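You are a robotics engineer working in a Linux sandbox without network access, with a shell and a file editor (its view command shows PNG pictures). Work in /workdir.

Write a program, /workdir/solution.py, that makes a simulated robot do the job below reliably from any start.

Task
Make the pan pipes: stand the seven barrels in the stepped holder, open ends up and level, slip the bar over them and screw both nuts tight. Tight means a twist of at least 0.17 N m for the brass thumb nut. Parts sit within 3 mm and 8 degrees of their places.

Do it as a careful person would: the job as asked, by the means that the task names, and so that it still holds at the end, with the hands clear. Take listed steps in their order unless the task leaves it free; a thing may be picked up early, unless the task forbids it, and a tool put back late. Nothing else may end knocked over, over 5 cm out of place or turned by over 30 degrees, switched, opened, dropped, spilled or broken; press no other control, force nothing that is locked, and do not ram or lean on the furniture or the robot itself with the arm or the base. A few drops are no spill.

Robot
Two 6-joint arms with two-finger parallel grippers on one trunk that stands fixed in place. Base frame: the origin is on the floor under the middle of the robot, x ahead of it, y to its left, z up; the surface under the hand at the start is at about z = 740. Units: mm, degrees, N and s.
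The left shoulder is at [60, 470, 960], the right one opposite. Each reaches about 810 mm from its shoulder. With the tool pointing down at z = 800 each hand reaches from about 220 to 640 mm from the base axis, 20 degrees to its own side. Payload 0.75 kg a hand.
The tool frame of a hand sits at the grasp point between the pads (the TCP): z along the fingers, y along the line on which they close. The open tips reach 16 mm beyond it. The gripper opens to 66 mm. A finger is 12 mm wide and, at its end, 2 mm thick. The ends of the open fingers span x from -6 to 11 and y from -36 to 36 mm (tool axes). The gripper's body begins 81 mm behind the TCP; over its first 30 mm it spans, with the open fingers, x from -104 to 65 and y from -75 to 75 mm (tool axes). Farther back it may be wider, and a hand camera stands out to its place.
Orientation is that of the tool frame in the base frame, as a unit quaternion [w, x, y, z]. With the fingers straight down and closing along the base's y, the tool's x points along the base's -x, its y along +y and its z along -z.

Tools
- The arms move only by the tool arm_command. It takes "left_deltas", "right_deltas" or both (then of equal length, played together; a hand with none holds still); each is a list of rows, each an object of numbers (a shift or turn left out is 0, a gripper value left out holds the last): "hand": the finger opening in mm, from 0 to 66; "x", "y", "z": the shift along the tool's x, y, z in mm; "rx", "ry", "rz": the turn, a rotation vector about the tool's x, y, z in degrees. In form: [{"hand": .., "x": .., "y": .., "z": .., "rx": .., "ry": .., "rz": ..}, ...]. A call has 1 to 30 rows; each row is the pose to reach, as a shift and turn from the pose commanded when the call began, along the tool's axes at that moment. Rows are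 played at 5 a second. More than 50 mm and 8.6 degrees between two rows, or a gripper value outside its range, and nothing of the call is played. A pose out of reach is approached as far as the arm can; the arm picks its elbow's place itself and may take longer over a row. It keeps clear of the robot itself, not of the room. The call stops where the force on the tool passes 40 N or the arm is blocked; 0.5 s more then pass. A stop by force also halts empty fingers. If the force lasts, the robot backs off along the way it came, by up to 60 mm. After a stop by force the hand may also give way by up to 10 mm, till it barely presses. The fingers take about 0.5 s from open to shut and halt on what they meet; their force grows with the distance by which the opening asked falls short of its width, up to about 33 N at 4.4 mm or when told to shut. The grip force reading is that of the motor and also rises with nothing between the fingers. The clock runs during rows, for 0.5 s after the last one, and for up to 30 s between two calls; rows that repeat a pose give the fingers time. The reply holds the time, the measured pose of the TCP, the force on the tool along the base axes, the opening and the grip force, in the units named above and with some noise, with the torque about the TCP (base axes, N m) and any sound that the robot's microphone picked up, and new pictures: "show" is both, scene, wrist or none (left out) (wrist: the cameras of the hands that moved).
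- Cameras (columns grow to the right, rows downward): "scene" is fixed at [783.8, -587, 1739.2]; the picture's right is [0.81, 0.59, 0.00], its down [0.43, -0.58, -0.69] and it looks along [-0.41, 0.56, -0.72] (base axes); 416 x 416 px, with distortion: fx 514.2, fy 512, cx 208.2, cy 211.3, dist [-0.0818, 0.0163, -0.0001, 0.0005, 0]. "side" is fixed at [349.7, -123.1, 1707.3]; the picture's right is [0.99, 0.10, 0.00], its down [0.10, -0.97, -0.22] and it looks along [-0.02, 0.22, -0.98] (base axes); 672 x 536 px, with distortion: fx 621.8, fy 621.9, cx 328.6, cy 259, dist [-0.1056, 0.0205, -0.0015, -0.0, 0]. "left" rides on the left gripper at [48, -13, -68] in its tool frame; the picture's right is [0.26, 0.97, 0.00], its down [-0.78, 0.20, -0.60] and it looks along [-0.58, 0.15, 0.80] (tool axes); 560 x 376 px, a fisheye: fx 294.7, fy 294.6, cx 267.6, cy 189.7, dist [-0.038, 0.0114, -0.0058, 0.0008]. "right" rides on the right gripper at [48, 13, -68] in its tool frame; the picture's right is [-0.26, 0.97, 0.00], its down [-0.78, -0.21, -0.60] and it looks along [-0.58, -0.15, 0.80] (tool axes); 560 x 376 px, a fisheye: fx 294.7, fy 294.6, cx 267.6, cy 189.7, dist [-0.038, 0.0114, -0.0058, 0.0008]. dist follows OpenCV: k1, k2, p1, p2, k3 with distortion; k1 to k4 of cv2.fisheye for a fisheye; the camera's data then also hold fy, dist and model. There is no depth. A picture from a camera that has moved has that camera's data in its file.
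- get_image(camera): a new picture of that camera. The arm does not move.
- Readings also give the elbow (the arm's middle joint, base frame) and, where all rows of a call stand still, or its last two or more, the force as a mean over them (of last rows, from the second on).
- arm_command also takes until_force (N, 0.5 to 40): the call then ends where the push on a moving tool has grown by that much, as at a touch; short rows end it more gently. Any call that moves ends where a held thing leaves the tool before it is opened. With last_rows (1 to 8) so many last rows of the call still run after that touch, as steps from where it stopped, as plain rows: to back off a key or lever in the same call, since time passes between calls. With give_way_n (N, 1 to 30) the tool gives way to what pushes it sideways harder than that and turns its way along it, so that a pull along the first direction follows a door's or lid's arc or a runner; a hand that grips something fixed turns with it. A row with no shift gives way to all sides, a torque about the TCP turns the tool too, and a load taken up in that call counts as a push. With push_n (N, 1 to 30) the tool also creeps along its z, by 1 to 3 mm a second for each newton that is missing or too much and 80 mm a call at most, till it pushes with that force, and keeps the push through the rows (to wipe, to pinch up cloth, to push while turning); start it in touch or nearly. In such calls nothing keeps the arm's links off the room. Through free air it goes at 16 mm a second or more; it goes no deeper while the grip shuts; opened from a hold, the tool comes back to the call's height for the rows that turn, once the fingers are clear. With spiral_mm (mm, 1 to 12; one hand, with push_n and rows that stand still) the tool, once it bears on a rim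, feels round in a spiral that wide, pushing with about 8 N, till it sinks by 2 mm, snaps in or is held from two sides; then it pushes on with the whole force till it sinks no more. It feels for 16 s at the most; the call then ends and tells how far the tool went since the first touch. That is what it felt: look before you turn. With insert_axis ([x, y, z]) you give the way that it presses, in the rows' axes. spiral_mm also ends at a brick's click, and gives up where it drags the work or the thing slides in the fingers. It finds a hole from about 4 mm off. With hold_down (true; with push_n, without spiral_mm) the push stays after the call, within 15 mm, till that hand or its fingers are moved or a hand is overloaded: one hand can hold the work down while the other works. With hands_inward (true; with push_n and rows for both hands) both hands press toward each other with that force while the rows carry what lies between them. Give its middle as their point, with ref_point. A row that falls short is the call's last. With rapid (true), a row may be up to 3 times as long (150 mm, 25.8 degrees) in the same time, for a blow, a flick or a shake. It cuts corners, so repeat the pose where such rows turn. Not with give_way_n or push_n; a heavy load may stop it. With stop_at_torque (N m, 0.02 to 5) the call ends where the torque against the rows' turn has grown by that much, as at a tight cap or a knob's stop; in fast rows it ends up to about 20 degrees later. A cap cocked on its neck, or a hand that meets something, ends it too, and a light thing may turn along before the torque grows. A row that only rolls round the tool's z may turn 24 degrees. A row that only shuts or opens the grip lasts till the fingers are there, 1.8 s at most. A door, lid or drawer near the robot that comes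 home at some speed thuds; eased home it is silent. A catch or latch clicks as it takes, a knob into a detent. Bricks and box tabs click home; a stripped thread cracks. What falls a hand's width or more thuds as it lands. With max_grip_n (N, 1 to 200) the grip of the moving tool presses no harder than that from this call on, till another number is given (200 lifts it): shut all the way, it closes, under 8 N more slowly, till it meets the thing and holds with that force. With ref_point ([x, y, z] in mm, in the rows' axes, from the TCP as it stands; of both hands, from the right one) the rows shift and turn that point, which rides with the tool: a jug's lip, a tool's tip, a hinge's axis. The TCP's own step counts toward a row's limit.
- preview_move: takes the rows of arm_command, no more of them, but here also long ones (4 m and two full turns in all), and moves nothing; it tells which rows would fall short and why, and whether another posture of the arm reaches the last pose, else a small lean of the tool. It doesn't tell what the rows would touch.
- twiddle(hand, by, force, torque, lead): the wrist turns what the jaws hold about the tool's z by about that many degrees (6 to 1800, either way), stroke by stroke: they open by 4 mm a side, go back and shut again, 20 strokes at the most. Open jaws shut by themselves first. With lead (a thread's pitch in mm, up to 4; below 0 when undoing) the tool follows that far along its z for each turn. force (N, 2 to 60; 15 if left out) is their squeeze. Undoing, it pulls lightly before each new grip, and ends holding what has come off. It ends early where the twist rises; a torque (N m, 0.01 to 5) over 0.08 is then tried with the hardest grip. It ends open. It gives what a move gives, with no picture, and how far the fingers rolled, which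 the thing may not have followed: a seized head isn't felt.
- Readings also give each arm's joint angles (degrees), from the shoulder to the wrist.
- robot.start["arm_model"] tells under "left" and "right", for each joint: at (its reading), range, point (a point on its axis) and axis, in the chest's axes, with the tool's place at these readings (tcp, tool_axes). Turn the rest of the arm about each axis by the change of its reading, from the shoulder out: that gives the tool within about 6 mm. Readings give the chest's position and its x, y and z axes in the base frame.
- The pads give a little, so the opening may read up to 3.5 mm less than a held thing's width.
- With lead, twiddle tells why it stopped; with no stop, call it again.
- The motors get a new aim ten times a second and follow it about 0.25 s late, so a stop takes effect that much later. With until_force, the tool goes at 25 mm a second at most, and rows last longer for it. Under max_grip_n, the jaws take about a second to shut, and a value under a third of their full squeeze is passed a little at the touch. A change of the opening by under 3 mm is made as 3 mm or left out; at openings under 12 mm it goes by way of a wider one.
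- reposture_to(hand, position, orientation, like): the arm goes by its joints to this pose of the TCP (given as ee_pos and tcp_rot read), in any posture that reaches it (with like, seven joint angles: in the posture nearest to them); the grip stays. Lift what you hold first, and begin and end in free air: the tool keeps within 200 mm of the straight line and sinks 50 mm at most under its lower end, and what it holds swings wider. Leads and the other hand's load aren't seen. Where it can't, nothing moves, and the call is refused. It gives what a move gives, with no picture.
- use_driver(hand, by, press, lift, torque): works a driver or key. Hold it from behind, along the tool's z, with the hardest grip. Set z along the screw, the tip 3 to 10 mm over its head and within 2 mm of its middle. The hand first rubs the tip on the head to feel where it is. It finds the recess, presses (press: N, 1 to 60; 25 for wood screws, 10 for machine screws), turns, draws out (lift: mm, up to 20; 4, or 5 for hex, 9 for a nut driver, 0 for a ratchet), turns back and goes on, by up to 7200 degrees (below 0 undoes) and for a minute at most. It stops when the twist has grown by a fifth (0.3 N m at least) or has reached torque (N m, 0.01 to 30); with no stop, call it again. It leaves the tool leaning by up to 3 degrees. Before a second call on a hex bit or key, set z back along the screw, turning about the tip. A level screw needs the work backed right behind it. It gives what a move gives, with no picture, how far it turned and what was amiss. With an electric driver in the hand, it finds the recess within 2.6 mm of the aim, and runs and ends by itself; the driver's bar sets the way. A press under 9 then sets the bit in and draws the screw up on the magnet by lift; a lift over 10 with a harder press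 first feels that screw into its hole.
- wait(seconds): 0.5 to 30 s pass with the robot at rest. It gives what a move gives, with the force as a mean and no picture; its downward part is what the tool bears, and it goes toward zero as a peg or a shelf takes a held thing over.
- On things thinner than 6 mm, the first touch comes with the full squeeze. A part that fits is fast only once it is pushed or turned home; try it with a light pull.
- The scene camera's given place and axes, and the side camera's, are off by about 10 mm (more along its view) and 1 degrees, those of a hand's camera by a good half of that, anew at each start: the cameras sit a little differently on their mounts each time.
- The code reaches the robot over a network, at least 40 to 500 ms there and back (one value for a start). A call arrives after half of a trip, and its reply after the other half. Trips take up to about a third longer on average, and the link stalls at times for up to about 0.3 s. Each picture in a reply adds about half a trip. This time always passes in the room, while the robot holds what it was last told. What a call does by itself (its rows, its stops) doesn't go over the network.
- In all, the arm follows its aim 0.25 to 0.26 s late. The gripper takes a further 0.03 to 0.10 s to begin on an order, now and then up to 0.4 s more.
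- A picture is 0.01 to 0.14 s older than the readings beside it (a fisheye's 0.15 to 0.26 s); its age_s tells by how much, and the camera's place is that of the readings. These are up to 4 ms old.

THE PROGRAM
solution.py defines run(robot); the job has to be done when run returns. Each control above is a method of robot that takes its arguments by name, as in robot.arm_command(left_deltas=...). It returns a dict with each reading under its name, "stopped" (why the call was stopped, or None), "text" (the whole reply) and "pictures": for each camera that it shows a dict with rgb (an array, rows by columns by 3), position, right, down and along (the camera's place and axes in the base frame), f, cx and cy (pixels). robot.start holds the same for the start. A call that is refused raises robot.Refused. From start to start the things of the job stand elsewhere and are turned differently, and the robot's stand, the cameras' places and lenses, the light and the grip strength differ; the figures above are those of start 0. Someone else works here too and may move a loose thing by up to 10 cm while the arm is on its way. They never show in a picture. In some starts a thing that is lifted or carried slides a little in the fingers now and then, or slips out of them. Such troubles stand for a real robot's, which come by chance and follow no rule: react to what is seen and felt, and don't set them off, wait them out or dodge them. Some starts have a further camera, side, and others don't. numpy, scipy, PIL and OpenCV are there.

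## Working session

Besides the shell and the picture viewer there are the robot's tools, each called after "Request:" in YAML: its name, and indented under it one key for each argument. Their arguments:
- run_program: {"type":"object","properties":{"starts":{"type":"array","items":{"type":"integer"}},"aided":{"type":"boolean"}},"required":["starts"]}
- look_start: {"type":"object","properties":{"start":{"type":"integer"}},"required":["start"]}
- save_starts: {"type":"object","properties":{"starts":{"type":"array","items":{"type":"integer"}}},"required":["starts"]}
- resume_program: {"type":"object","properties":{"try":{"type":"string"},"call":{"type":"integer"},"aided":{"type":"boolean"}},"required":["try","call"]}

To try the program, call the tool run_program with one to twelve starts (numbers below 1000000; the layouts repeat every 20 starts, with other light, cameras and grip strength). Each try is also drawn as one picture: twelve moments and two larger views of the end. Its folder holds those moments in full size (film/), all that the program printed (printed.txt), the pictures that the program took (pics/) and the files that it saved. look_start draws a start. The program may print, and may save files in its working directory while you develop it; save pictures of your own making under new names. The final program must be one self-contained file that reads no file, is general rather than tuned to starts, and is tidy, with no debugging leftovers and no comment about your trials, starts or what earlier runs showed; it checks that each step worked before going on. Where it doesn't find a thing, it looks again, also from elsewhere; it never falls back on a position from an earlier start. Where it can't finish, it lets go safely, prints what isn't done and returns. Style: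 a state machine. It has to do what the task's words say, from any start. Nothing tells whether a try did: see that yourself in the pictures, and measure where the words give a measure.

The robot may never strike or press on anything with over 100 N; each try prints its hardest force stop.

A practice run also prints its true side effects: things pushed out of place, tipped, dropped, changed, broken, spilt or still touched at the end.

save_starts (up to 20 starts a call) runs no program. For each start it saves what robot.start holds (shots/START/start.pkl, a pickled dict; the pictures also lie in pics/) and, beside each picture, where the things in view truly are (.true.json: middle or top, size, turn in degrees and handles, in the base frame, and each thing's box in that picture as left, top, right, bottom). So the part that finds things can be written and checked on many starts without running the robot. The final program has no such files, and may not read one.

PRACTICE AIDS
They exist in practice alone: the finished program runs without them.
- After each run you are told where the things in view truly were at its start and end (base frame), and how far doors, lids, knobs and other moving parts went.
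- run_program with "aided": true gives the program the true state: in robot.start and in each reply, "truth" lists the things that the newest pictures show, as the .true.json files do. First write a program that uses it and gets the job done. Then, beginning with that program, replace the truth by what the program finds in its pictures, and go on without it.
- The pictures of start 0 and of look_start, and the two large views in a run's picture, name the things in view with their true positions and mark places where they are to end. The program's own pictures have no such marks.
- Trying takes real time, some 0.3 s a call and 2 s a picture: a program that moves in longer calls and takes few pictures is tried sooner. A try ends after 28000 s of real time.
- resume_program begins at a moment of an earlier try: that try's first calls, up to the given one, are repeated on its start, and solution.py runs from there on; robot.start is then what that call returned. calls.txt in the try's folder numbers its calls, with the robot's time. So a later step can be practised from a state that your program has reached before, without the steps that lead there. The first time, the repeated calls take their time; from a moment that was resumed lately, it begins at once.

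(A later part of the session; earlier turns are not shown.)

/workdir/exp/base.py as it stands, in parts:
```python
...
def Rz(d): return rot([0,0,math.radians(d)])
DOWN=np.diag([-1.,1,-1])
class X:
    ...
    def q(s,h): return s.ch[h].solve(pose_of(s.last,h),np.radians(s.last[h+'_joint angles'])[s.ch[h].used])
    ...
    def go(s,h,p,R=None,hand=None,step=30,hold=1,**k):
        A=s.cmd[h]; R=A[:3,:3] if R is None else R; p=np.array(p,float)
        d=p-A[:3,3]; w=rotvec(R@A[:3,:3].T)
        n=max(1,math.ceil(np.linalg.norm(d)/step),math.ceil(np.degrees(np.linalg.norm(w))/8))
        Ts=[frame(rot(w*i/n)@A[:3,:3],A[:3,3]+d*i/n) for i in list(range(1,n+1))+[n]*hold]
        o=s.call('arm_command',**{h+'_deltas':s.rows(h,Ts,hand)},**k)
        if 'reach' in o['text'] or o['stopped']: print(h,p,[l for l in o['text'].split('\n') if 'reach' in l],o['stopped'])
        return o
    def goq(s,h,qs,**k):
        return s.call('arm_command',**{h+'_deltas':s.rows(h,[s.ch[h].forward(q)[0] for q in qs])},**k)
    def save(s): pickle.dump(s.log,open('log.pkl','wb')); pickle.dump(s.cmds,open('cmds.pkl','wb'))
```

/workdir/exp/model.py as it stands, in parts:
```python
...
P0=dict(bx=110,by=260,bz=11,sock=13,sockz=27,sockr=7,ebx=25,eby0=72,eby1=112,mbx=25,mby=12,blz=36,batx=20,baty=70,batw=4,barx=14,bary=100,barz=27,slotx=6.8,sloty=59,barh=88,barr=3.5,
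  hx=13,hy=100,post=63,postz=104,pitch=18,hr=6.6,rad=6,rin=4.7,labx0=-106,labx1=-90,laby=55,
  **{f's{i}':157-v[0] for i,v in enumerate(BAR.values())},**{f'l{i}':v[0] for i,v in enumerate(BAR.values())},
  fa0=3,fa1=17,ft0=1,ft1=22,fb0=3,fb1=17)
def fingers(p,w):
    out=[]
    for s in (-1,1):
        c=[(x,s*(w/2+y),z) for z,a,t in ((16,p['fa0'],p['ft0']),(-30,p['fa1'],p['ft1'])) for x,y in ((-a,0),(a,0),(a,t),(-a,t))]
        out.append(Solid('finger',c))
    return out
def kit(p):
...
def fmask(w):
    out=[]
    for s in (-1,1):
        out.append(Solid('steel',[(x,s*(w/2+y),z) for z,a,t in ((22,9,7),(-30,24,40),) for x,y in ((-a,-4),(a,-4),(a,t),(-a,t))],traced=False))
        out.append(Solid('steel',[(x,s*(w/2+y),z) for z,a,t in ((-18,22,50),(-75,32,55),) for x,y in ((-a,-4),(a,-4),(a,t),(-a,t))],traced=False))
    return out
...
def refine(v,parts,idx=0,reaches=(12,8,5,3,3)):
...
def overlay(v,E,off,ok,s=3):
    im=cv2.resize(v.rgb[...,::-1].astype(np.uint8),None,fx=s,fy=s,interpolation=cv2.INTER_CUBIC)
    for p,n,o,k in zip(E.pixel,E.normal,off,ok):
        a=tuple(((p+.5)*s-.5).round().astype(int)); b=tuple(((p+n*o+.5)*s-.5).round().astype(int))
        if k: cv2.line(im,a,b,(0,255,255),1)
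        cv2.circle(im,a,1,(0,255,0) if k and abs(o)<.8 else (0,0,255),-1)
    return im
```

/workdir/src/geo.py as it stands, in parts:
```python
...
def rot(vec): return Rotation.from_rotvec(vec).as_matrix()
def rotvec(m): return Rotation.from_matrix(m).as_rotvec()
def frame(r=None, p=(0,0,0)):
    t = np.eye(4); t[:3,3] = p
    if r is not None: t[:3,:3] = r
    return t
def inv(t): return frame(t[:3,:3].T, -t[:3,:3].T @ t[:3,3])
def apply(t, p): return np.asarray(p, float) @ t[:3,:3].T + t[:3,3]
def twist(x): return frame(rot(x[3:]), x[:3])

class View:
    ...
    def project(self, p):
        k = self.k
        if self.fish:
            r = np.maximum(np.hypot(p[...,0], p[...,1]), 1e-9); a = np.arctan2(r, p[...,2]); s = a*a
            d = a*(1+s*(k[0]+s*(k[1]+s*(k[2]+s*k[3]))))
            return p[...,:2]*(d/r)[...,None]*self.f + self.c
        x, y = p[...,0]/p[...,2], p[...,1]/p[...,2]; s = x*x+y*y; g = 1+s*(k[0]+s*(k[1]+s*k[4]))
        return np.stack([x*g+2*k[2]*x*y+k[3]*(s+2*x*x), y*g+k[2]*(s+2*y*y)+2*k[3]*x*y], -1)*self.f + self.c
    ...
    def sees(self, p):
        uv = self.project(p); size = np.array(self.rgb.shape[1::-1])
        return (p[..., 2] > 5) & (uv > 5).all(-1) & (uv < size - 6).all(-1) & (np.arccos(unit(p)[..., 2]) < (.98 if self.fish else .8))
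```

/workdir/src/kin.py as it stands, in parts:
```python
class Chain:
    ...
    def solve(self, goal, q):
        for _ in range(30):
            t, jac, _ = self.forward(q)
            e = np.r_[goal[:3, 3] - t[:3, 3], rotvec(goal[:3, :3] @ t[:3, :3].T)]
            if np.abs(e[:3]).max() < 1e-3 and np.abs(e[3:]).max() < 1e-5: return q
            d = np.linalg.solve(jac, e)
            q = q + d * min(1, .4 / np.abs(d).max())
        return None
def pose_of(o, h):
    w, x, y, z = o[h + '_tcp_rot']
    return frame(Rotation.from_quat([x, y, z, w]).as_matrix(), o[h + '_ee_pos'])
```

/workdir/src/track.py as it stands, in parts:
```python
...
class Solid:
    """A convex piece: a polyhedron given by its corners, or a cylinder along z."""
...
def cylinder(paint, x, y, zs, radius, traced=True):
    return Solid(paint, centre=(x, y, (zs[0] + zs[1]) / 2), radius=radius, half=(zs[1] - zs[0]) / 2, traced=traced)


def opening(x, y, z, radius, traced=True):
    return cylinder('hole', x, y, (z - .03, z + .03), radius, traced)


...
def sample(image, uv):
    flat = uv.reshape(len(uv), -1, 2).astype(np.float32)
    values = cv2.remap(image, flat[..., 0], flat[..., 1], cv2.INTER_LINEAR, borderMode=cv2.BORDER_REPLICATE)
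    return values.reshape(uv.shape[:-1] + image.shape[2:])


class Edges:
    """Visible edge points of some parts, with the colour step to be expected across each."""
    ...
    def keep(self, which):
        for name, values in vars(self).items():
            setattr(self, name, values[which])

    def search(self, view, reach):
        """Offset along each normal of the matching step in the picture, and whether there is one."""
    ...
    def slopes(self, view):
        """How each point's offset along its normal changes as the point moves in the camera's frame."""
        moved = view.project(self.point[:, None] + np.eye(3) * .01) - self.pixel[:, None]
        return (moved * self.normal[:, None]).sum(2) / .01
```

View /workdir/v/a.png

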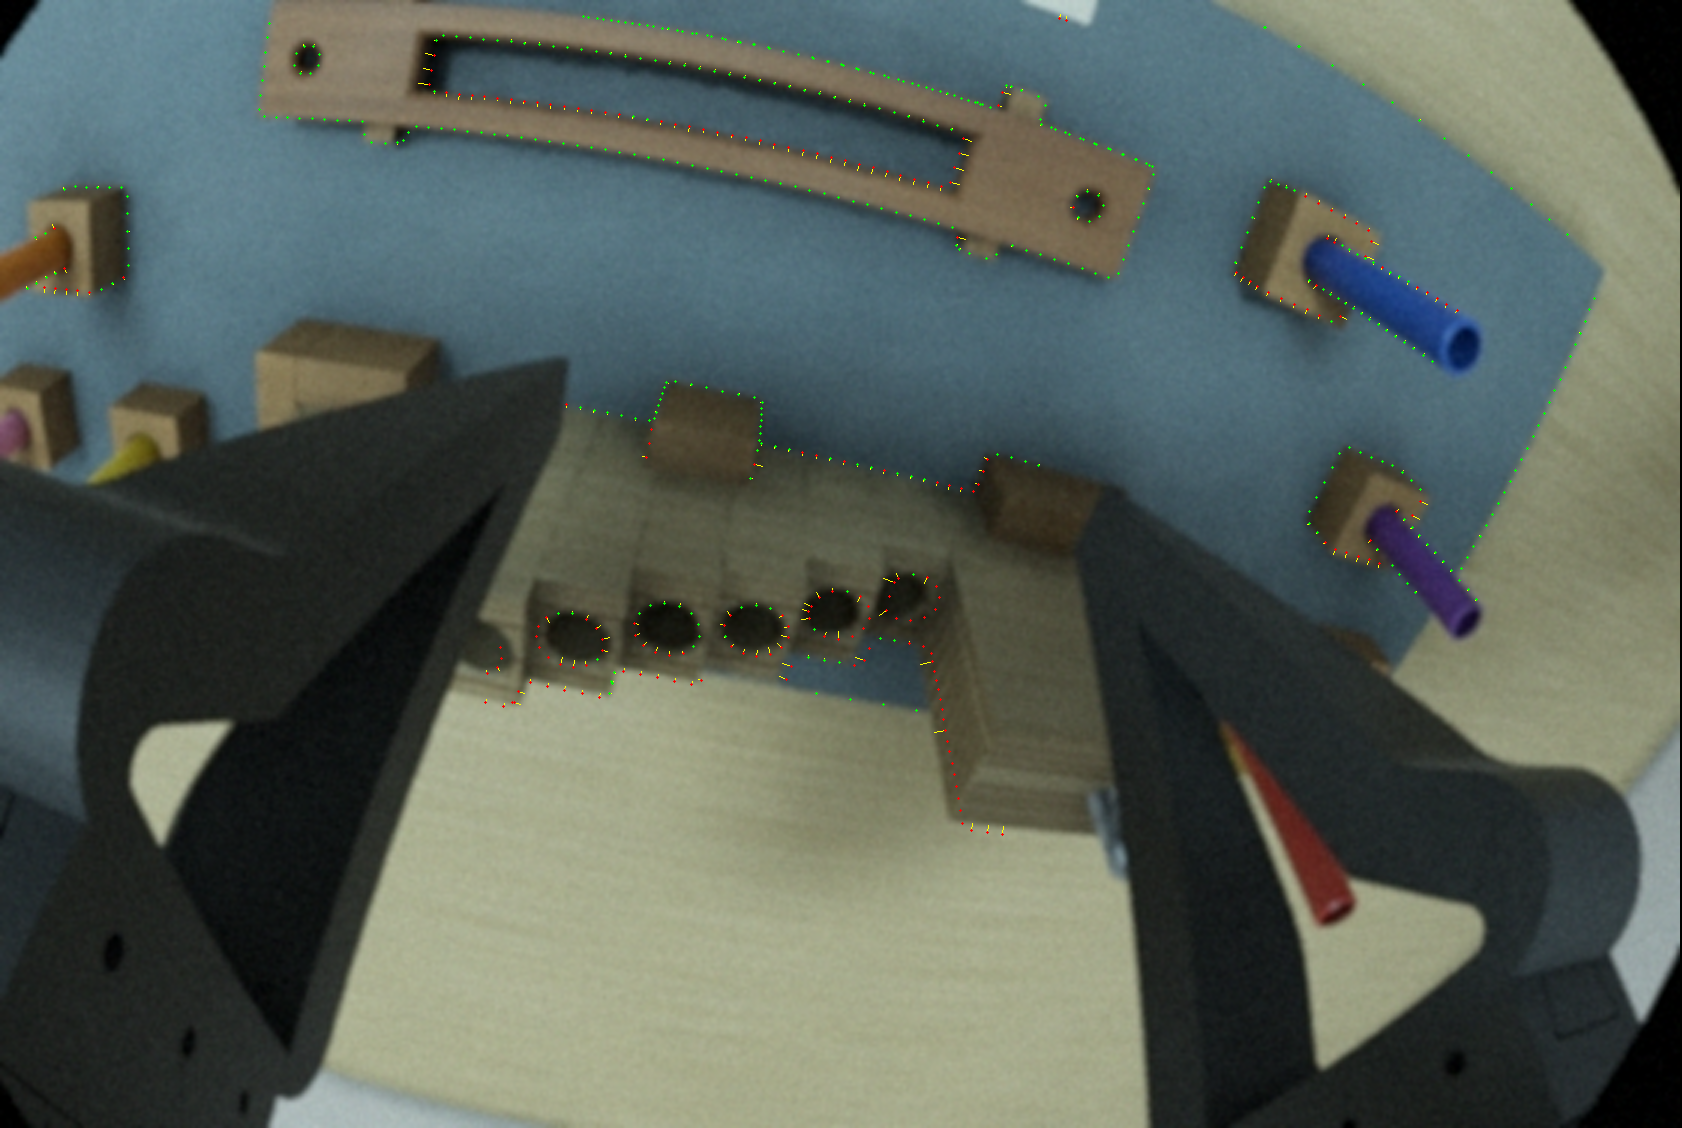

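```bash
cd /workdir; cat > exp/balib.py <<'E'
exec(open('exp/model.py').read())
def encode(S,piece,P):
    """returns function S->points"""
    enc=[]
    for k in np.unique(piece):
        m=np.flatnonzero(piece==k); s=S[k]; p=P[m]
        if s.round: enc.append((k,m,(p-s.centre)/[s.radius,s.radius,s.half]))
        else:
            a,b=s.corners[s.links[:,0]],s.corners[s.links[:,1]]
            t=((p[:,None]-a)*(b-a)).sum(2)/((b-a)**2).sum(1); d=np.linalg.norm(a+t[...,None]*(b-a)-p[:,None],axis=2); j=d.argmin(1); t=t[np.arange(len(p)),j]
            W=np.zeros((len(p),len(s.corners))); W[np.arange(len(p)),s.links[j,0]]=1-t; W[np.arange(len(p)),s.links[j,1]]=t
            enc.append((k,m,W))
    def f(S2):
        out=np.zeros_like(P)
        for k,m,W in enc:
            s=S2[k]; out[m]=s.centre+W*[s.radius,s.radius,s.half] if s.round else W@s.corners
        return out
    return f
E
cat > exp/ba1.py <<'E'
exec(open('exp/balib.py').read())
D=[d for d in pickle.load(open('exp/views.pkl','rb')) if d['score']>.45]
p=dict(P0); p.update(post=60,postz=102,sockz=29,pitch=17.5,sloty=60)
names=[k for k in p if k not in ('bx','by','bz','rin','sockr','barz') and k[0]!='f' and not (k[0]=='l' and k[1].isdigit())]
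V=[View(d['pic']) for d in D]
for it,reach in enumerate((5,4,3,3,3,3)):
    S=kit(p); S2=[kit({**p,k:p[k]+.1}) for k in names]
    H=np.eye(len(names)+3)*.01; H[-3:,-3:]=np.eye(3)*1e12; g=np.zeros(len(H)); keep=[]; res=[]
    for d,v in zip(D,V):
        parts=[(d['T'],S),(d['M'],fmask(d['w']))]
        d['T'],E,off,ok=refine(v,parts,reaches=(reach,)); parts[0]=(d['T'],S)
        E=Edges(v,parts,[0]); off,ok=E.search(v,reach); E.keep(ok); r=off[ok]; G=E.slopes(v)
        P=apply(inv(d['T']),E.point); f=encode(S,E.piece,P); P=f(S)
        A=np.stack([(((f(s)-P)@d['T'][:3,:3].T)*G).sum(1)/.1 for s in S2]+[0*r]*3,1)
        J=np.hstack([G,np.cross(E.point,G)]); w=1/(1+(r/(reach*.4))**2)**2
        Hc=np.linalg.inv(J.T@(J*w[:,None])+np.eye(6)*1e-3); B=A.T@(J*w[:,None])
        H+=A.T@(A*w[:,None])-B@Hc@B.T; g+=A.T@(w*r)-B@Hc@J.T@(w*r); res.append(r); keep.append((Hc,J.T@(w*r),B))
        d['score']=(ok&(abs(off)<1)).mean()
    x=np.linalg.solve(H,g)
    for k,a in zip(names,x): p[k]+=a
    for d,(Hc,gc,B) in zip(D,keep): d['T']=twist(Hc@(gc-B.T@x))@d['T']
    print(it,np.median(abs(np.concatenate(res))))
print({k:round(float(p[k]),2) for k in names}); print(np.sort([d['score'] for d in D]))
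pickle.dump((p,D),open('exp/ba1.pkl','wb'))
E
python3 exp/ba1.py
```

```text
0 0.38324172150210306
1 0.243367523129272
2 0.22323375577157645
3 0.2186091728270769
4 0.2166762889146242
5 0.21699861409006763
{'sock': 13.36, 'sockz': 29.36, 'ebx': 25.31, 'eby0': 70.75, 'eby1': 112.35, 'mbx': 25.3, 'mby': 11.79, 'blz': 36.19, 'batx': 19.78, 'baty': 69.96, 'batw': 3.66, 'barx': 13.74, 'bary': 99.79, 'slotx': 7.54, 'sloty': 60.19, 'barh': 87.88, 'barr': 3.59, 'hx': 13.0, 'hy': 99.81, 'post': 59.74, 'postz': 101.7, 'pitch': 16.99, 'hr': 6.13, 'rad': 5.75, 'labx0': -105.3, 'labx1': -90.91, 'laby': 55.16, 's0': 97.42, 's1': 90.26, 's2': 82.24, 's3': 73.38, 's4': 68.51, 's5': 57.81, 's6': 45.78}
[0.75 0.75 0.77 0.77 0.78 0.8  0.82 0.83 0.84 0.84 0.84 0.84 0.84 0.84 0.85 0.85 0.85 0.85 0.85 0.85 0.86 0.86 0.87 0.88 0.88 0.88 0.88 0.88 0.88 0.89 0.89 0.89 0.89 0.89 0.9  0.9  0.9  0.9  0.9
 0.9  0.91 0.91 0.91 0.91 0.91 0.91 0.91 0.91 0.91 0.92 0.92 0.92 0.92 0.92 0.92 0.92 0.92 0.92 0.92 0.92 0.92 0.93 0.93 0.93 0.93 0.93 0.93 0.93 0.93 0.93 0.94 0.94 0.94 0.94 0.95 0.95 0.96 0.96]
```

```bash
cd /workdir; cat > exp/bf.py <<'E'
exec(open('exp/balib.py').read())
G=[]
NOM={'left':None}
for d in ('003_start5','003_start6','003_start7'):
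    L=pickle.load(open(f'runs/{d}/log.pkl','rb'))
    for h in ('left','right'):
        vs=[(View(o['pictures'][h]),o[h+'_grip_width'],o) for n,k,o in L if h in o['pictures'] and abs(o[h+'_ee_pos'][1])>380 and o[h+'_grip_width']>5]
        M=inv(vs[0][0].given)@pose_of(vs[0][2],h)
        G.append(dict(name=d+h,vs=vs,M=M,M0=M))
p=dict(fa0=4,fa1=14,ft0=1,ft1=20)
def knuckle(w): return [Solid('steel',[(x,s*(w/2+y),z) for z in (-12,-75) for x,y in ((-30,12),(30,12),(30,55),(-30,55))],traced=False) for s in (-1,1)]
def fe(v,M,S,w):
    E=Edges(v,[(M,S+knuckle(w))],[0],.012); P=apply(inv(M),E.point); E.keep(P[:,2]>-25); return E
for g in G:
    a=np.arange(-14,14.1,2); sh=np.array([(x,y,z) for x in a for y in a for z in a]); sc=0
    for v,w,o in g['vs']:
        E=fe(v,g['M'],fingers(p,w),w); img=cv2.GaussianBlur(np.log(v.rgb+8),(0,0),3)
        uv=v.project(E.point[None]+sh[:,None]); sc=sc+np.clip(((sample(img,uv-E.normal*5)-sample(img,uv+E.normal*5))*E.weights).sum(2)/E.contrast,-.6,.6).mean(1)
    g['M']=frame(None,sh[sc.argmax()])@g['M']; print(sh[sc.argmax()],sc.max()/4)
names=list(p)
for it,reach in enumerate((16,12,12,8,8,5,5,4,3,3,3)):
    H=np.eye(len(names))*.1; gg=np.zeros(len(H)); keep=[]; res=[]
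    for g in G:
        A=[];J=[];r=[]
        for v,w,o in g['vs']:
            S=fingers(p,w); E=fe(v,g['M'],S,w); off,ok=E.search(v,reach); E.keep(ok); r.append(off[ok]); Gs=E.slopes(v)
            P=apply(inv(g['M']),E.point); f=encode(S,E.piece,P); P=f(S)
            A.append(np.stack([(((f(fingers({**p,k:p[k]+.1},w))-P)@g['M'][:3,:3].T)*Gs).sum(1)/.1 for k in names],1)); J.append(np.hstack([Gs,np.cross(E.point,Gs)]))
        A=np.vstack(A);J=np.vstack(J);r=np.concatenate(r); w=1/(1+(r/(reach*.4))**2)**2
        Hc=np.linalg.inv(J.T@(J*w[:,None])+np.diag([.1]*3+[1e4]*3)); B=A.T@(J*w[:,None])
        H+=A.T@(A*w[:,None])-B@Hc@B.T; gg+=A.T@(w*r)-B@Hc@J.T@(w*r); res.append(r); keep.append((Hc,J.T@(w*r),B))
    x=np.linalg.solve(H,gg)
    for k,a in zip(names,x): p[k]+=a
    for d,(Hc,gc,B) in zip(G,keep): d['M']=twist(Hc@(gc-B.T@x))@d['M']
    print(it,np.median(abs(np.concatenate(res))).round(2),{k:round(float(p[k]),2) for k in names})
ims=[]
for g in G:
    A,B=inv(g['M']),inv(g['M0']); print(g['name'],A[:3,3]-B[:3,3],np.degrees(rotvec(A[:3,:3]@B[:3,:3].T)))
for g in G[:2]:
    for v,w,o in g['vs'][::3]:
        E=fe(v,g['M'],fingers(p,w),w); v2=View(o['pictures'][g['name'][10:]]); v2.rgb=np.clip((v.rgb/255)**.6*290,0,255); ims.append(overlay(v2,E,*E.search(v,6),2)[160:,60:-60])
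cv2.imwrite('v/a.png',np.vstack([np.hstack(ims[:2]),np.hstack(ims[2:])]))
E
python3 exp/bf.py
```

```text
[ 4. -6. -4.] 0.5213164169906708
[ 8. -6. -2.] 0.33087566193188817
[-2. -2. -6.] 0.479093867347929
[-2.  4. -2.] 0.37225957945840327
[  4.  -2. -14.] 0.37305382755843663
[ 0. -2. -4.] 0.2966533487746938
0 2.5 {'fa0': 4.92, 'fa1': 13.2, 'ft0': 1.04, 'ft1': 20.35}
1 0.61 {'fa0': 5.04, 'fa1': 13.3, 'ft0': 1.25, 'ft1': 19.18}
2 0.5 {'fa0': 5.06, 'fa1': 13.3, 'ft0': 1.34, 'ft1': 18.85}
3 0.45 {'fa0': 5.04, 'fa1': 13.35, 'ft0': 1.39, 'ft1': 18.65}
4 0.43 {'fa0': 5.04, 'fa1': 13.34, 'ft0': 1.4, 'ft1': 18.69}
5 0.4 {'fa0': 5.03, 'fa1': 13.32, 'ft0': 1.41, 'ft1': 18.74}
6 0.37 {'fa0': 5.03, 'fa1': 13.29, 'ft0': 1.41, 'ft1': 18.86}
7 0.35 {'fa0': 5.03, 'fa1': 13.26, 'ft0': 1.41, 'ft1': 18.98}
8 0.31 {'fa0': 5.02, 'fa1': 13.22, 'ft0': 1.42, 'ft1': 19.13}
9 0.28 {'fa0': 5.02, 'fa1': 13.21, 'ft0': 1.42, 'ft1': 19.25}
10 0.27 {'fa0': 5.01, 'fa1': 13.21, 'ft0': 1.42, 'ft1': 19.34}
003_start5left [-9.88  0.22 -2.22] [1.59 1.62 0.  ]
003_start5right [-6.24 -7.86 -4.61] [0.77 2.68 0.68]
003_start6left [-7.67  3.67  1.08] [0.26 2.99 1.13]
003_start6right [-0.6   0.43  0.7 ] [-1.48  2.29 -0.48]
003_start7left [-16.01  -0.45  15.38] [ 0.64  2.67 -0.25]
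003_start7right [-5.25 -2.21 -2.57] [-1.14  2.02 -1.11]
```

View /workdir/v/a.png

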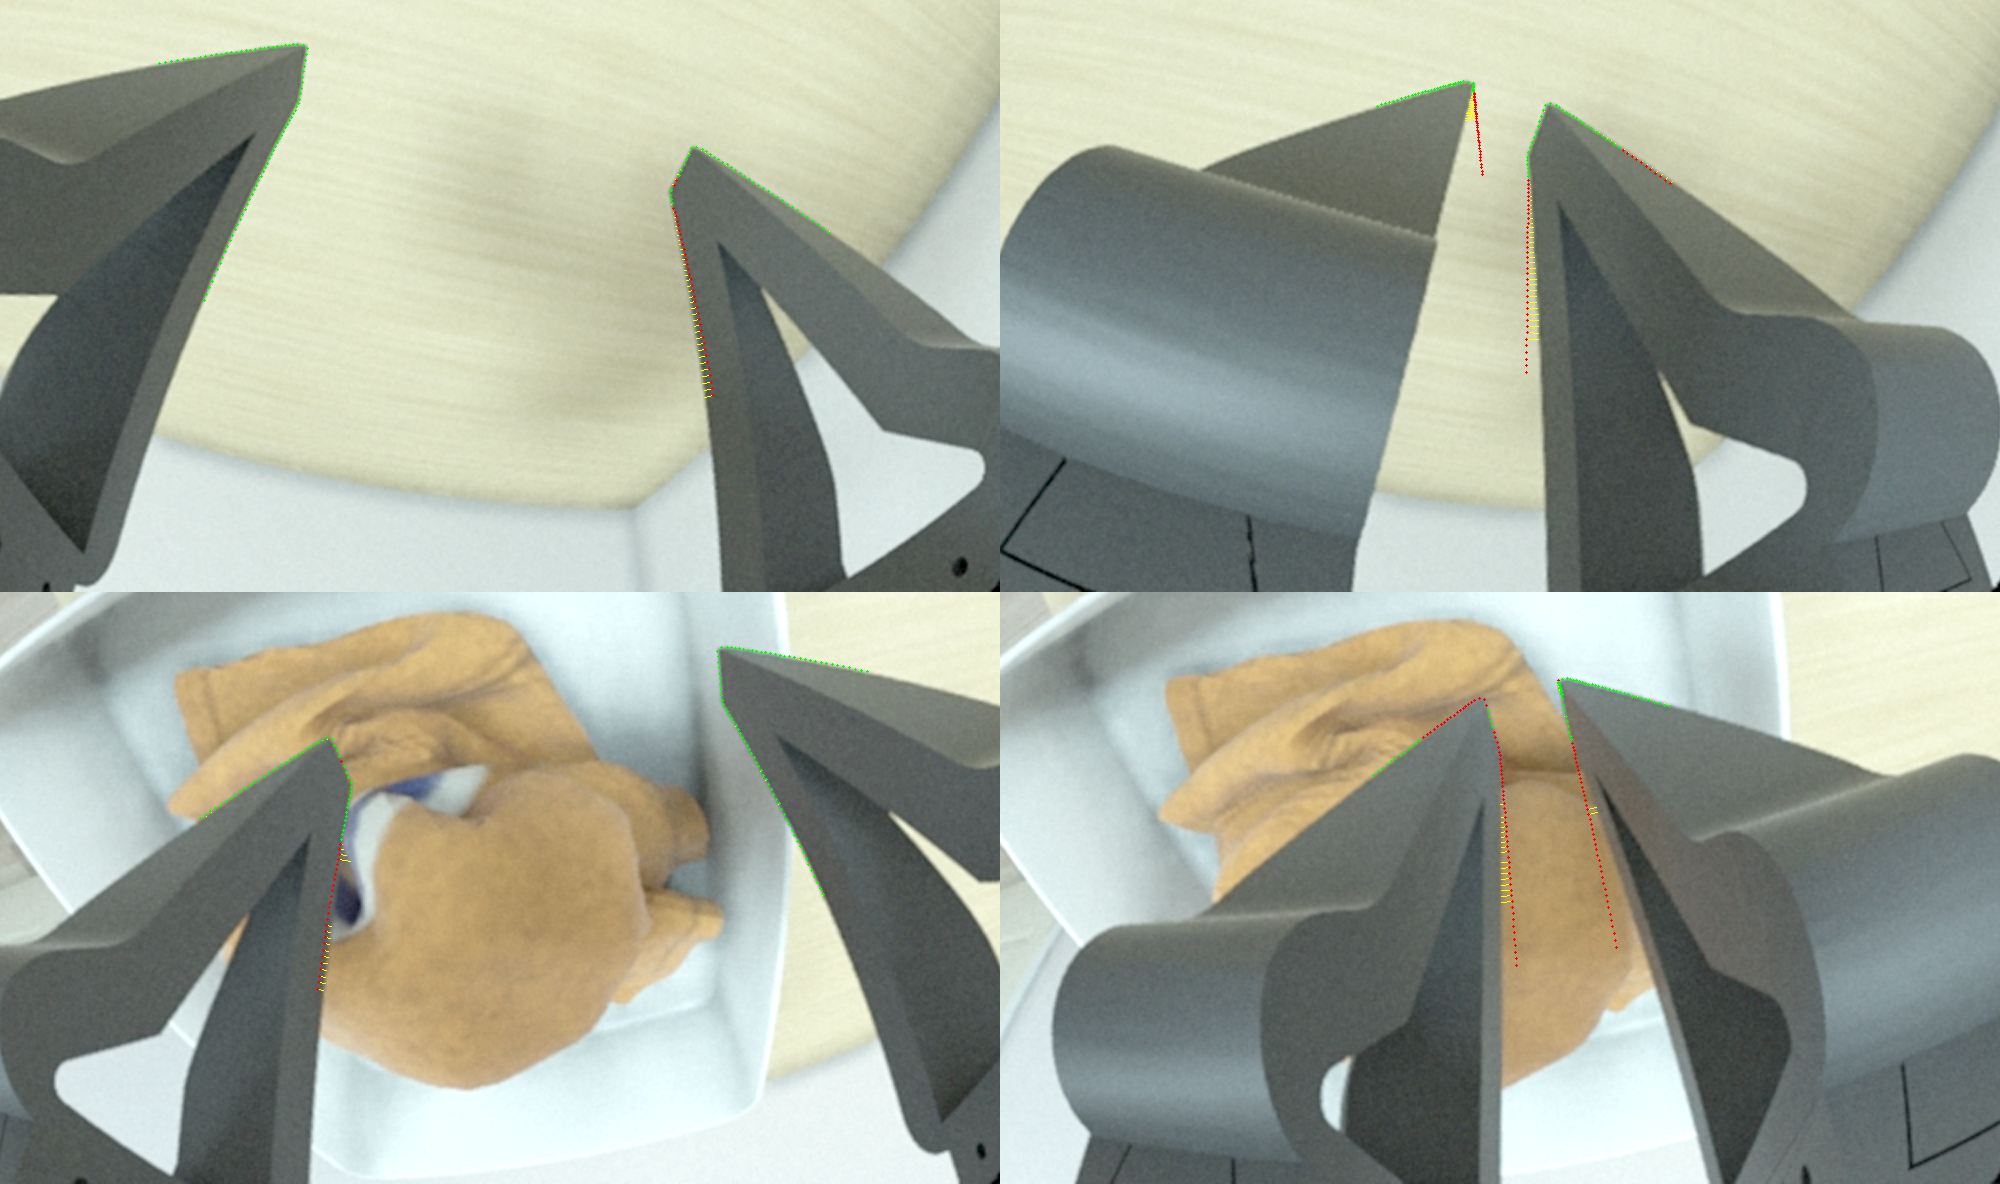

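```bash
cd /workdir; cat > src/kit.py <<'E'
TABLE_Z = 740.0
BOARD_TOP, BOARD_HALF = 11.0, (110, 260)
BARRELS = {'pink': (58.3, 60, -220), 'purple': (65.4, 0, 190), 'blue': (73.4, -60, 130), 'green': (82.4, 60, 220),
           'yellow': (87.3, 60, -160), 'orange': (98.0, 0, -190), 'red': (110.0, 60, 160)}
BARREL_RADIUS, SOCKET_TOP = 6.0, 29.0
HOLDER_AT, BAR_AT = (45, 0, 0), (-50, -20, 19)
HOLE_PITCH, STEP_PLUS_LENGTH, POST_TOP, STUD_TOP, STUD_Y = 17.0, 155.7, 102.0, 122.0, 88.0
BAR_THICK, NUT_HEIGHT, NUT_COLLAR, NUT_RADIUS = 8.0, 14.0, 4.0, 12.0


def hole_mouth(name):
    return np.array([0, (list(BARRELS).index(name) - 3) * HOLE_PITCH, STEP_PLUS_LENGTH - BARRELS[name][0]])


def board_solids():
    (x, y), top = BOARD_HALF, BOARD_TOP
    solids = [box('board', (-x, x), (-y, y), (top - .5, top)),
              box('table', (.1 - x, x - .1), (.1 - y, y - .1), (0, top - .5), False),
              box('label', (-105.3, -90.9), (-55, 55), (top, top + .2)),
              box('block', (19.6, 70.4), (-11.8, 11.8), (top, 36))]
    for s in (-1, 1):
        solids += [box('block', (19.6, 70.4), (s * 70.7, s * 112.4), (top, 36)),
                   box('block', (-69.8, -30.2), (s * 70 - 23.7, s * 70 - 16.3), (top, 19))]
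    return solids + [box('block', (x - 13.4, x + 13.4), (y - 13.4, y + 13.4), (top, SOCKET_TOP))
                     for _, x, y in BARRELS.values()]


def holder_solids():
    solids = []
    for s in (-1, 1):
        solids += [box('ply', (-13, 13), (s * 59.6, s * 99.9), (BOARD_TOP, POST_TOP)),
                   cylinder('steel', 0, s * STUD_Y, (POST_TOP, STUD_TOP), 3, False)]
    for name in BARRELS:
        _, y, z = hole_mouth(name)
        solids += [box('ply', (-13, 13), (y - HOLE_PITCH / 2, y + HOLE_PITCH / 2), (BOARD_TOP, z)), opening(0, y, z, 6.2)]
    return solids


def bar_solids():
    solids = []
    for s in (-1, 1):
        solids += [box('bar', (-13.8, 13.8), (s * 60.2, s * 99.8), (0, BAR_THICK)),
                   box('bar', (s * 7.5, s * 13.8), (-60.2, 60.2), (0, BAR_THICK)),
                   opening(0, s * STUD_Y, BAR_THICK, 3.6)]
    return solids


def barrel_solids(name):
    length = BARRELS[name][0]
    return [cylinder(name, 0, 0, (0, length), BARREL_RADIUS - .1), opening(0, 0, length, 4.7, False)]


def nut_solids():
    return [cylinder('brass', 0, 0, (NUT_COLLAR, NUT_HEIGHT), NUT_RADIUS), cylinder('brass', 0, 0, (0, NUT_COLLAR), 6.5),
            opening(0, 0, NUT_HEIGHT, 3), opening(0, 0, 0, 3, False)]


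def yawed(angle, place=(0, 0, 0)):
    return frame(rot([0, 0, angle]), place)


def board_guesses(view):
    """The two likeliest poses of the board in the base frame, from its blue outline in one picture."""
    cell, centre, half = 8.0, np.array([420.0, 50.0]), 75
    grid = np.stack(np.meshgrid(*[np.arange(-half, half + 1) * cell] * 2), -1)
    shade = cv2.GaussianBlur(np.log(view.rgb + 8), (0, 0), 1)
    blue = shade[..., 2] - shade[..., 0]
    x, y = np.meshgrid(np.arange(-18, 19) * cell, np.arange(-37, 38) * cell)
    outside = np.maximum(abs(x) - BOARD_HALF[0], abs(y) - BOARD_HALF[1])
    inner, outer = (outside < -6) & (outside > -30), (outside > 6) & (outside < 30)
    pattern = (inner / inner.sum() - outer / outer.sum()).astype(np.float32)
    best = (-np.inf,)
    for angle in np.radians(np.arange(-90, 90, 3)):
        plane = yawed(angle, [*centre, TABLE_Z + BOARD_TOP])
        points = apply(inv(view.given) @ plane, np.dstack([grid, 0 * grid[..., 0]]))
        seen = view.sees(points)
        values = sample(blue, view.project(points))
        if seen.sum() < 200:
            continue
        flat = np.clip(values - np.percentile(values[seen], 15) - .3, -.25, .25) * seen
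        _, score, _, (i, j) = cv2.minMaxLoc(cv2.matchTemplate(flat.astype(np.float32), pattern, cv2.TM_CCORR))
        if score > best[0]:
            best = (score, plane @ frame(None, [*grid[j + 37, i + 18], -BOARD_TOP]))
    return [best[1], best[1] @ yawed(math.pi)] if len(best) > 1 else []
E
cat > exp/tb.py <<'E'
exec(open('exp/model.py').read()); exec(open('src/kit.py').read())
import json,time
for s in range(20):
    o=pickle.load(open(f'shots/{s}/start.pkl','rb')); c=[t for t in json.load(open(f'shots/{s}/pics/000_side.true.json'))['things'] if 'board' in t['name']][0]['centre']
    out=''
    for cam in ('scene','side','left','right'):
        t=time.time(); g=board_guesses(View(o['pictures'][cam]))[0]; out+=f' {cam} {(g[:2,3]-c[:2]).round()} {np.degrees(rotvec(g[:3,:3])[2]):.0f}'
    print(s,out,round(time.time()-t,2))
E
python3 exp/tb.py
```

```text
0  scene [6. 3.] 0 side [14. -5.] 0 left [27. 19.] 3 right [-4.  2.] 3 0.27
1  scene [-2. 29.] 0 side [-2.  5.] 0 left [-2.  4.] 3 right [15. 14.] -9 0.27
2  scene [ -4. -11.] 0 side [-4. -3.] 0 left [12. -3.] 0 right [  3. -13.] -3 0.29
3  scene [ 10. -30.] 3 side [8. 5.] 0 left [ 9. 16.] -3 right [15. -8.] -3 0.31
4  scene [ 14. -15.] 0 side [6. 9.] 0 left [ -6. -16.] 3 right [ 21. -31.] -6 0.29
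5  scene [-16.  -3.] 0 side [-16.   5.] 0 left [-16.  13.] 0 right [16. 29.] 0 0.3
6  scene [-2.  5.] 0 side [-18.   5.] 0 left [ 31. -11.] 3 right [37. -5.] -6 0.26
7  scene [  0. -11.] 0 side [  8. -11.] 0 left [  1. -15.] 3 right [8. 2.] 3 0.26
8  scene [-2.  1.] 0 side [6. 9.] 0 left [ 27. -31.] 3 right [ 22. -23.] 0 0.29
9  scene [-18.  19.] 0 side [-2.  3.] 0 left [ 14. -13.] 0 right [16. -5.] -3 0.27
10  scene [ 8. -5.] 0 side [-8.  3.] 0 left [24. 11.] 0 right [ 4. -6.] -6 0.29
11  scene [ 6. -5.] 0 side [ 14. -13.] 0 left [20. -5.] 3 right [ 17. -12.] -6 0.28
12  scene [-4. -3.] 0 side [  4. -11.] 0 left [-12.   3.] -6 right [12.  5.] 0 0.28
13  scene [ -2. -11.] 0 side [-10.   5.] 0 left [ 14. -11.] 0 right [14. -3.] 3 0.26
14  scene [-10.  11.] 3 side [ 6. 13.] 0 left [-1. 22.] -3 right [-2.  5.] 0 0.26
15  scene [4. 5.] 0 side [ 20. -11.] 0 left [ -2. -34.] 3 right [  4. -11.] 0 0.29
16  scene [-16.   3.] 0 side [-16.  -5.] 0 left [16.  3.] 0 right [11.  6.] -3 0.29
17  scene [0. 5.] 0 side [ 0. -3.] 0 left [25. 23.] -3 right [ 23. -16.] -3 0.29
18  scene [ 16. -13.] 0 side [ 0. -5.] 0 left [-8. 27.] 0 right [-24.  -5.] 0 0.28
19  scene [14. 25.] 0 side [-10.  25.] 0 left [17.  9.] 3 right [-5. 11.] -3 0.3
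```

```bash
cd /workdir; cat > exp/e4.py <<'E'
def run(robot):
    x=X(robot); rng=np.random.default_rng(int(robot.start['left_ee_pos'][0]*10))
    c=np.mean([board_guesses(View(robot.start['pictures'][k]))[0][:3,3] for k in ('scene','side')],0); c[2]=0
    try:
        x.go('left',[330,330,1050],DOWN)
        for h,s in (('right',-1),('left',1)):
            sh=np.array([60,s*470,960.])
            p=np.array([c[0]+10,c[1]*.5+s*170,930])
            x.go(h,p,DOWN)
            for w in (66,44,24,10): x.go(h,p,DOWN,hand=w,hold=4,show='wrist')
            for yaw in (-30,-60,-90,-60,0,30,60,90): x.go(h,p,Rz(yaw)@DOWN,hand=66,hold=3,show='wrist')
            n=0
            while n<12:
                p=c+[rng.uniform(-60,80),s*rng.uniform(-60,220),rng.uniform(905,950)]
                az=math.degrees(math.atan2(p[1]-sh[1],p[0]-sh[0]))
                R=Rz(az+rng.uniform(-60,60))@rot([0,-math.radians(rng.uniform(0,30)),0])@DOWN
                if np.linalg.norm(p-R[:,2]*200-sh)>585: continue
                n+=1; x.go(h,p,R,hold=3,show='wrist')
                if n%4==0:
                    x.go(h,p+[0,s*15,15],R,hold=3,show='wrist'); x.go(h,p+[0,-s*5,-10],R,hold=3,show='wrist')
                if n%4==2:
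                    q0=x.ch[h].solve(x.cmd[h],x.q(h))
                    for i in range(20):
                        x.goq(h,[q0+np.radians(rng.normal(size=6)*[.5,1.1,.8,.5,.5,.5])]*int(rng.integers(1,4)))
            x.go(h,x.cmd[h][:3,3]+[-30,s*30,40]); x.go(h,[330,s*330,1050],DOWN)
    finally:
        x.save()
E
cat src/geo.py src/kin.py src/track.py src/kit.py exp/base.py exp/e4.py > solution.py
```

```text
(no output)
```

Request:
run_program:
  starts: [1,2,8,10]

```text
start 1: the program ran to its end; ended at 279 s after 187 calls; force stops 0; side effects: none; picture: runs/005_start1/film.png
truly, at the start (base frame, mm): red felt pen barrel middle [458.0, 205.0, 806.0], turned -90.0 degrees; orange felt pen barrel middle [398.0, -145.0, 800.0], turned -90.0 degrees; yellow felt pen barrel middle [458.0, -115.0, 794.0], turned -90.0 degrees; green felt pen barrel middle [458.0, 265.0, 792.0], turned -90.0 degrees; blue felt pen barrel middle [338.0, 175.0, 788.0], turned -90.0 degrees; purple felt pen barrel middle [398.0, 235.0, 784.0], turned -90.0 degrees; pink felt pen barrel middle [458.0, -175.0, 780.0], turned -90.0 degrees; slotted brown bar middle [348.0, 25.0, 763.0], turned -90.0 degrees; brass thumb nut middle [497.0, 234.0, 758.0], turned -176.0 degrees; brass thumb nut middle [342.0, -214.0, 758.0], turned -142.0 degrees; stepped pipe holder middle [443.0, 45.0, 806.0], turned -90.0 degrees; pan pipes kit board middle [398.0, 45.0, 758.0], turned -90.0 degrees
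truly, at the end (base frame, mm): red felt pen barrel middle [458.0, 205.0, 806.0], turned -90.0 degrees; orange felt pen barrel middle [398.0, -145.0, 800.0], turned -90.0 degrees; yellow felt pen barrel middle [458.0, -115.0, 794.0], turned -90.0 degrees; green felt pen barrel middle [458.0, 265.0, 792.0], turned -90.0 degrees; blue felt pen barrel middle [338.0, 175.0, 788.0], turned -90.0 degrees; purple felt pen barrel middle [398.0, 235.0, 784.0], turned -90.0 degrees; pink felt pen barrel middle [458.0, -175.0, 780.0], turned -90.0 degrees; slotted brown bar middle [348.0, 25.0, 763.0], turned -90.0 degrees; brass thumb nut middle [497.0, 234.0, 758.0], turned -176.0 degrees; brass thumb nut middle [342.0, -214.0, 758.0], turned -142.0 degrees; stepped pipe holder middle [443.0, 45.0, 806.0], turned -90.0 degrees; pan pipes kit board middle [398.0, 45.0, 758.0], turned -90.0 degrees

start 2: the program ran to its end; ended at 289 s after 187 calls; force stops 0; side effects: none; picture: runs/005_start2/film.png
truly, at the start (base frame, mm): red felt pen barrel middle [508.0, 205.0, 806.0], turned -90.0 degrees; orange felt pen barrel middle [448.0, -145.0, 800.0], turned -90.0 degrees; yellow felt pen barrel middle [508.0, -115.0, 794.0], turned -90.0 degrees; green felt pen barrel middle [508.0, 265.0, 792.0], turned -90.0 degrees; blue felt pen barrel middle [388.0, 175.0, 788.0], turned -90.0 degrees; purple felt pen barrel middle [448.0, 235.0, 784.0], turned -90.0 degrees; pink felt pen barrel middle [508.0, -175.0, 780.0], turned -90.0 degrees; slotted brown bar middle [398.0, 25.0, 763.0], turned -90.0 degrees; brass thumb nut middle [409.0, 233.0, 758.0], turned 81.0 degrees; brass thumb nut middle [502.0, -275.0, 747.0], turned 123.0 degrees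; stepped pipe holder middle [493.0, 45.0, 806.0], turned -90.0 degrees; pan pipes kit board middle [448.0, 45.0, 758.0], turned -90.0 degrees
truly, at the end (base frame, mm): red felt pen barrel middle [508.0, 205.0, 806.0], turned -90.0 degrees; orange felt pen barrel middle [448.0, -145.0, 800.0], turned -90.0 degrees; yellow felt pen barrel middle [508.0, -115.0, 794.0], turned -90.0 degrees; green felt pen barrel middle [508.0, 265.0, 792.0], turned -90.0 degrees; blue felt pen barrel middle [388.0, 175.0, 788.0], turned -90.0 degrees; purple felt pen barrel middle [448.0, 235.0, 784.0], turned -90.0 degrees; pink felt pen barrel middle [508.0, -175.0, 780.0], turned -90.0 degrees; slotted brown bar middle [398.0, 25.0, 763.0], turned -90.0 degrees; brass thumb nut middle [409.0, 233.0, 758.0], turned 81.0 degrees; brass thumb nut middle [502.0, -275.0, 747.0], turned 123.0 degrees; stepped pipe holder middle [493.0, 45.0, 806.0], turned -90.0 degrees; pan pipes kit board middle [448.0, 45.0, 758.0], turned -90.0 degrees

start 8: the program crashed; ended at 114 s after 70 calls; force stops 0; side effects: none; picture: runs/005_start8/film.png
truly, at the start (base frame, mm): red felt pen barrel middle [458.0, 305.0, 806.0], turned -90.0 degrees; orange felt pen barrel middle [398.0, -45.0, 800.0], turned -90.0 degrees; yellow felt pen barrel middle [458.0, -15.0, 794.0], turned -90.0 degrees; green felt pen barrel middle [458.0, 365.0, 792.0], turned -90.0 degrees; blue felt pen barrel middle [338.0, 275.0, 788.0], turned -90.0 degrees; purple felt pen barrel middle [398.0, 335.0, 784.0], turned -90.0 degrees; pink felt pen barrel middle [458.0, -75.0, 780.0], turned -90.0 degrees; slotted brown bar middle [348.0, 125.0, 763.0], turned -90.0 degrees;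 brass thumb nut middle [322.0, 325.0, 758.0], turned -87.0 degrees; brass thumb nut middle [363.0, -84.0, 758.0], turned -2.0 degrees; stepped pipe holder middle [443.0, 145.0, 806.0], turned -90.0 degrees; pan pipes kit board middle [398.0, 145.0, 758.0], turned -90.0 degrees
truly, at the end (base frame, mm): red felt pen barrel middle [458.0, 305.0, 806.0], turned -90.0 degrees; orange felt pen barrel middle [398.0, -45.0, 800.0], turned -90.0 degrees; yellow felt pen barrel middle [458.0, -15.0, 794.0], turned -90.0 degrees; green felt pen barrel middle [458.0, 365.0, 792.0], turned -90.0 degrees; blue felt pen barrel middle [338.0, 275.0, 788.0], turned -90.0 degrees; purple felt pen barrel middle [398.0, 335.0, 784.0], turned -90.0 degrees; pink felt pen barrel middle [458.0, -75.0, 780.0], turned -90.0 degrees; slotted brown bar middle [348.0, 125.0, 763.0], turned -90.0 degrees; brass thumb nut middle [322.0, 325.0, 758.0], turned -87.0 degrees; brass thumb nut middle [363.0, -84.0, 758.0], turned -2.0 degrees; stepped pipe holder middle [443.0, 145.0, 806.0], turned -90.0 degrees; pan pipes kit board middle [398.0, 145.0, 758.0], turned -90.0 degrees
Traceback (most recent call last):
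  File "solution.py", line 386, in run
    x.goq(h,[q0+np.radians(rng.normal(size=6)*[.5,1.1,.8,.5,.5,.5])]*int(rng.integers(1,4)))
    ~~~~~^^^^^^^^^^^^^^^^^^^^^^^^^^^^^^^^^^^^^^^^^^^^^^^^^^^^^^^^^^^^^^^^^^^^^^^^^^^^^^^^^^^
  File "solution.py", line 361, in goq
    return s.call('arm_command',**{h+'_deltas':s.rows(h,[s.ch[h].forward(q)[0] for q in qs])},**k)
           ~~~~~~^^^^^^^^^^^^^^^^^^^^^^^^^^^^^^^^^^^^^^^^^^^^^^^^^^^^^^^^^^^^^^^^^^^^^^^^^^^^^^^^^
  File "solution.py", line 339, in call
    o=getattr(s.r,name)(**k); s.log.append((name,k,o)); s.cmds.append(dict(s.cmd))
Refused: row 1 steps farther than a row can; nothing moved

start 10: the program ran to its end; ended at 278 s after 187 calls; force stops 0; side effects: none; picture: runs/005_start10/film.png
truly, at the start (base frame, mm): red felt pen barrel middle [408.0, 255.0, 806.0], turned -90.0 degrees; orange felt pen barrel middle [348.0, -95.0, 800.0], turned -90.0 degrees; yellow felt pen barrel middle [408.0, -65.0, 794.0], turned -90.0 degrees; green felt pen barrel middle [408.0, 315.0, 792.0], turned -90.0 degrees; blue felt pen barrel middle [288.0, 225.0, 788.0], turned -90.0 degrees; purple felt pen barrel middle [348.0, 285.0, 784.0], turned -90.0 degrees; pink felt pen barrel middle [408.0, -125.0, 780.0], turned -90.0 degrees; slotted brown bar middle [298.0, 75.0, 763.0], turned -90.0 degrees; brass thumb nut middle [270.0, 288.0, 758.0], turned 119.0 degrees; brass thumb nut middle [497.0, -123.0, 747.0], turned -67.0 degrees; stepped pipe holder middle [393.0, 95.0, 806.0], turned -90.0 degrees; pan pipes kit board middle [348.0, 95.0, 758.0], turned -90.0 degrees
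truly, at the end (base frame, mm): red felt pen barrel middle [408.0, 255.0, 806.0], turned -90.0 degrees; orange felt pen barrel middle [348.0, -95.0, 800.0], turned -90.0 degrees; yellow felt pen barrel middle [408.0, -65.0, 794.0], turned -90.0 degrees; green felt pen barrel middle [408.0, 315.0, 792.0], turned -90.0 degrees; blue felt pen barrel middle [288.0, 225.0, 788.0], turned -90.0 degrees; purple felt pen barrel middle [348.0, 285.0, 784.0], turned -90.0 degrees; pink felt pen barrel middle [408.0, -125.0, 780.0], turned -90.0 degrees; slotted brown bar middle [298.0, 75.0, 763.0], turned -90.0 degrees; brass thumb nut middle [270.0, 288.0, 758.0], turned 119.0 degrees; brass thumb nut middle [497.0, -123.0, 747.0], turned -67.0 degrees; stepped pipe holder middle [393.0, 95.0, 806.0], turned -90.0 degrees; pan pipes kit board middle [348.0, 95.0, 758.0], turned -90.0 degrees; orange t-shirt middle [644.0, -394.0, 776.0], its own corners (two of the hem, then the upper outer ends) [[648.0, -473.0, 745.0], [640.0, -401.0, 745.0], [742.0, -344.0, 745.0], [567.0, -449.0, 745.0]], the middle of its top edge [667.0, -310.0, 749.0], 20% lying open; white washing tub middle [653.0, -397.0, 780.0], turned 0.0 degrees
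```

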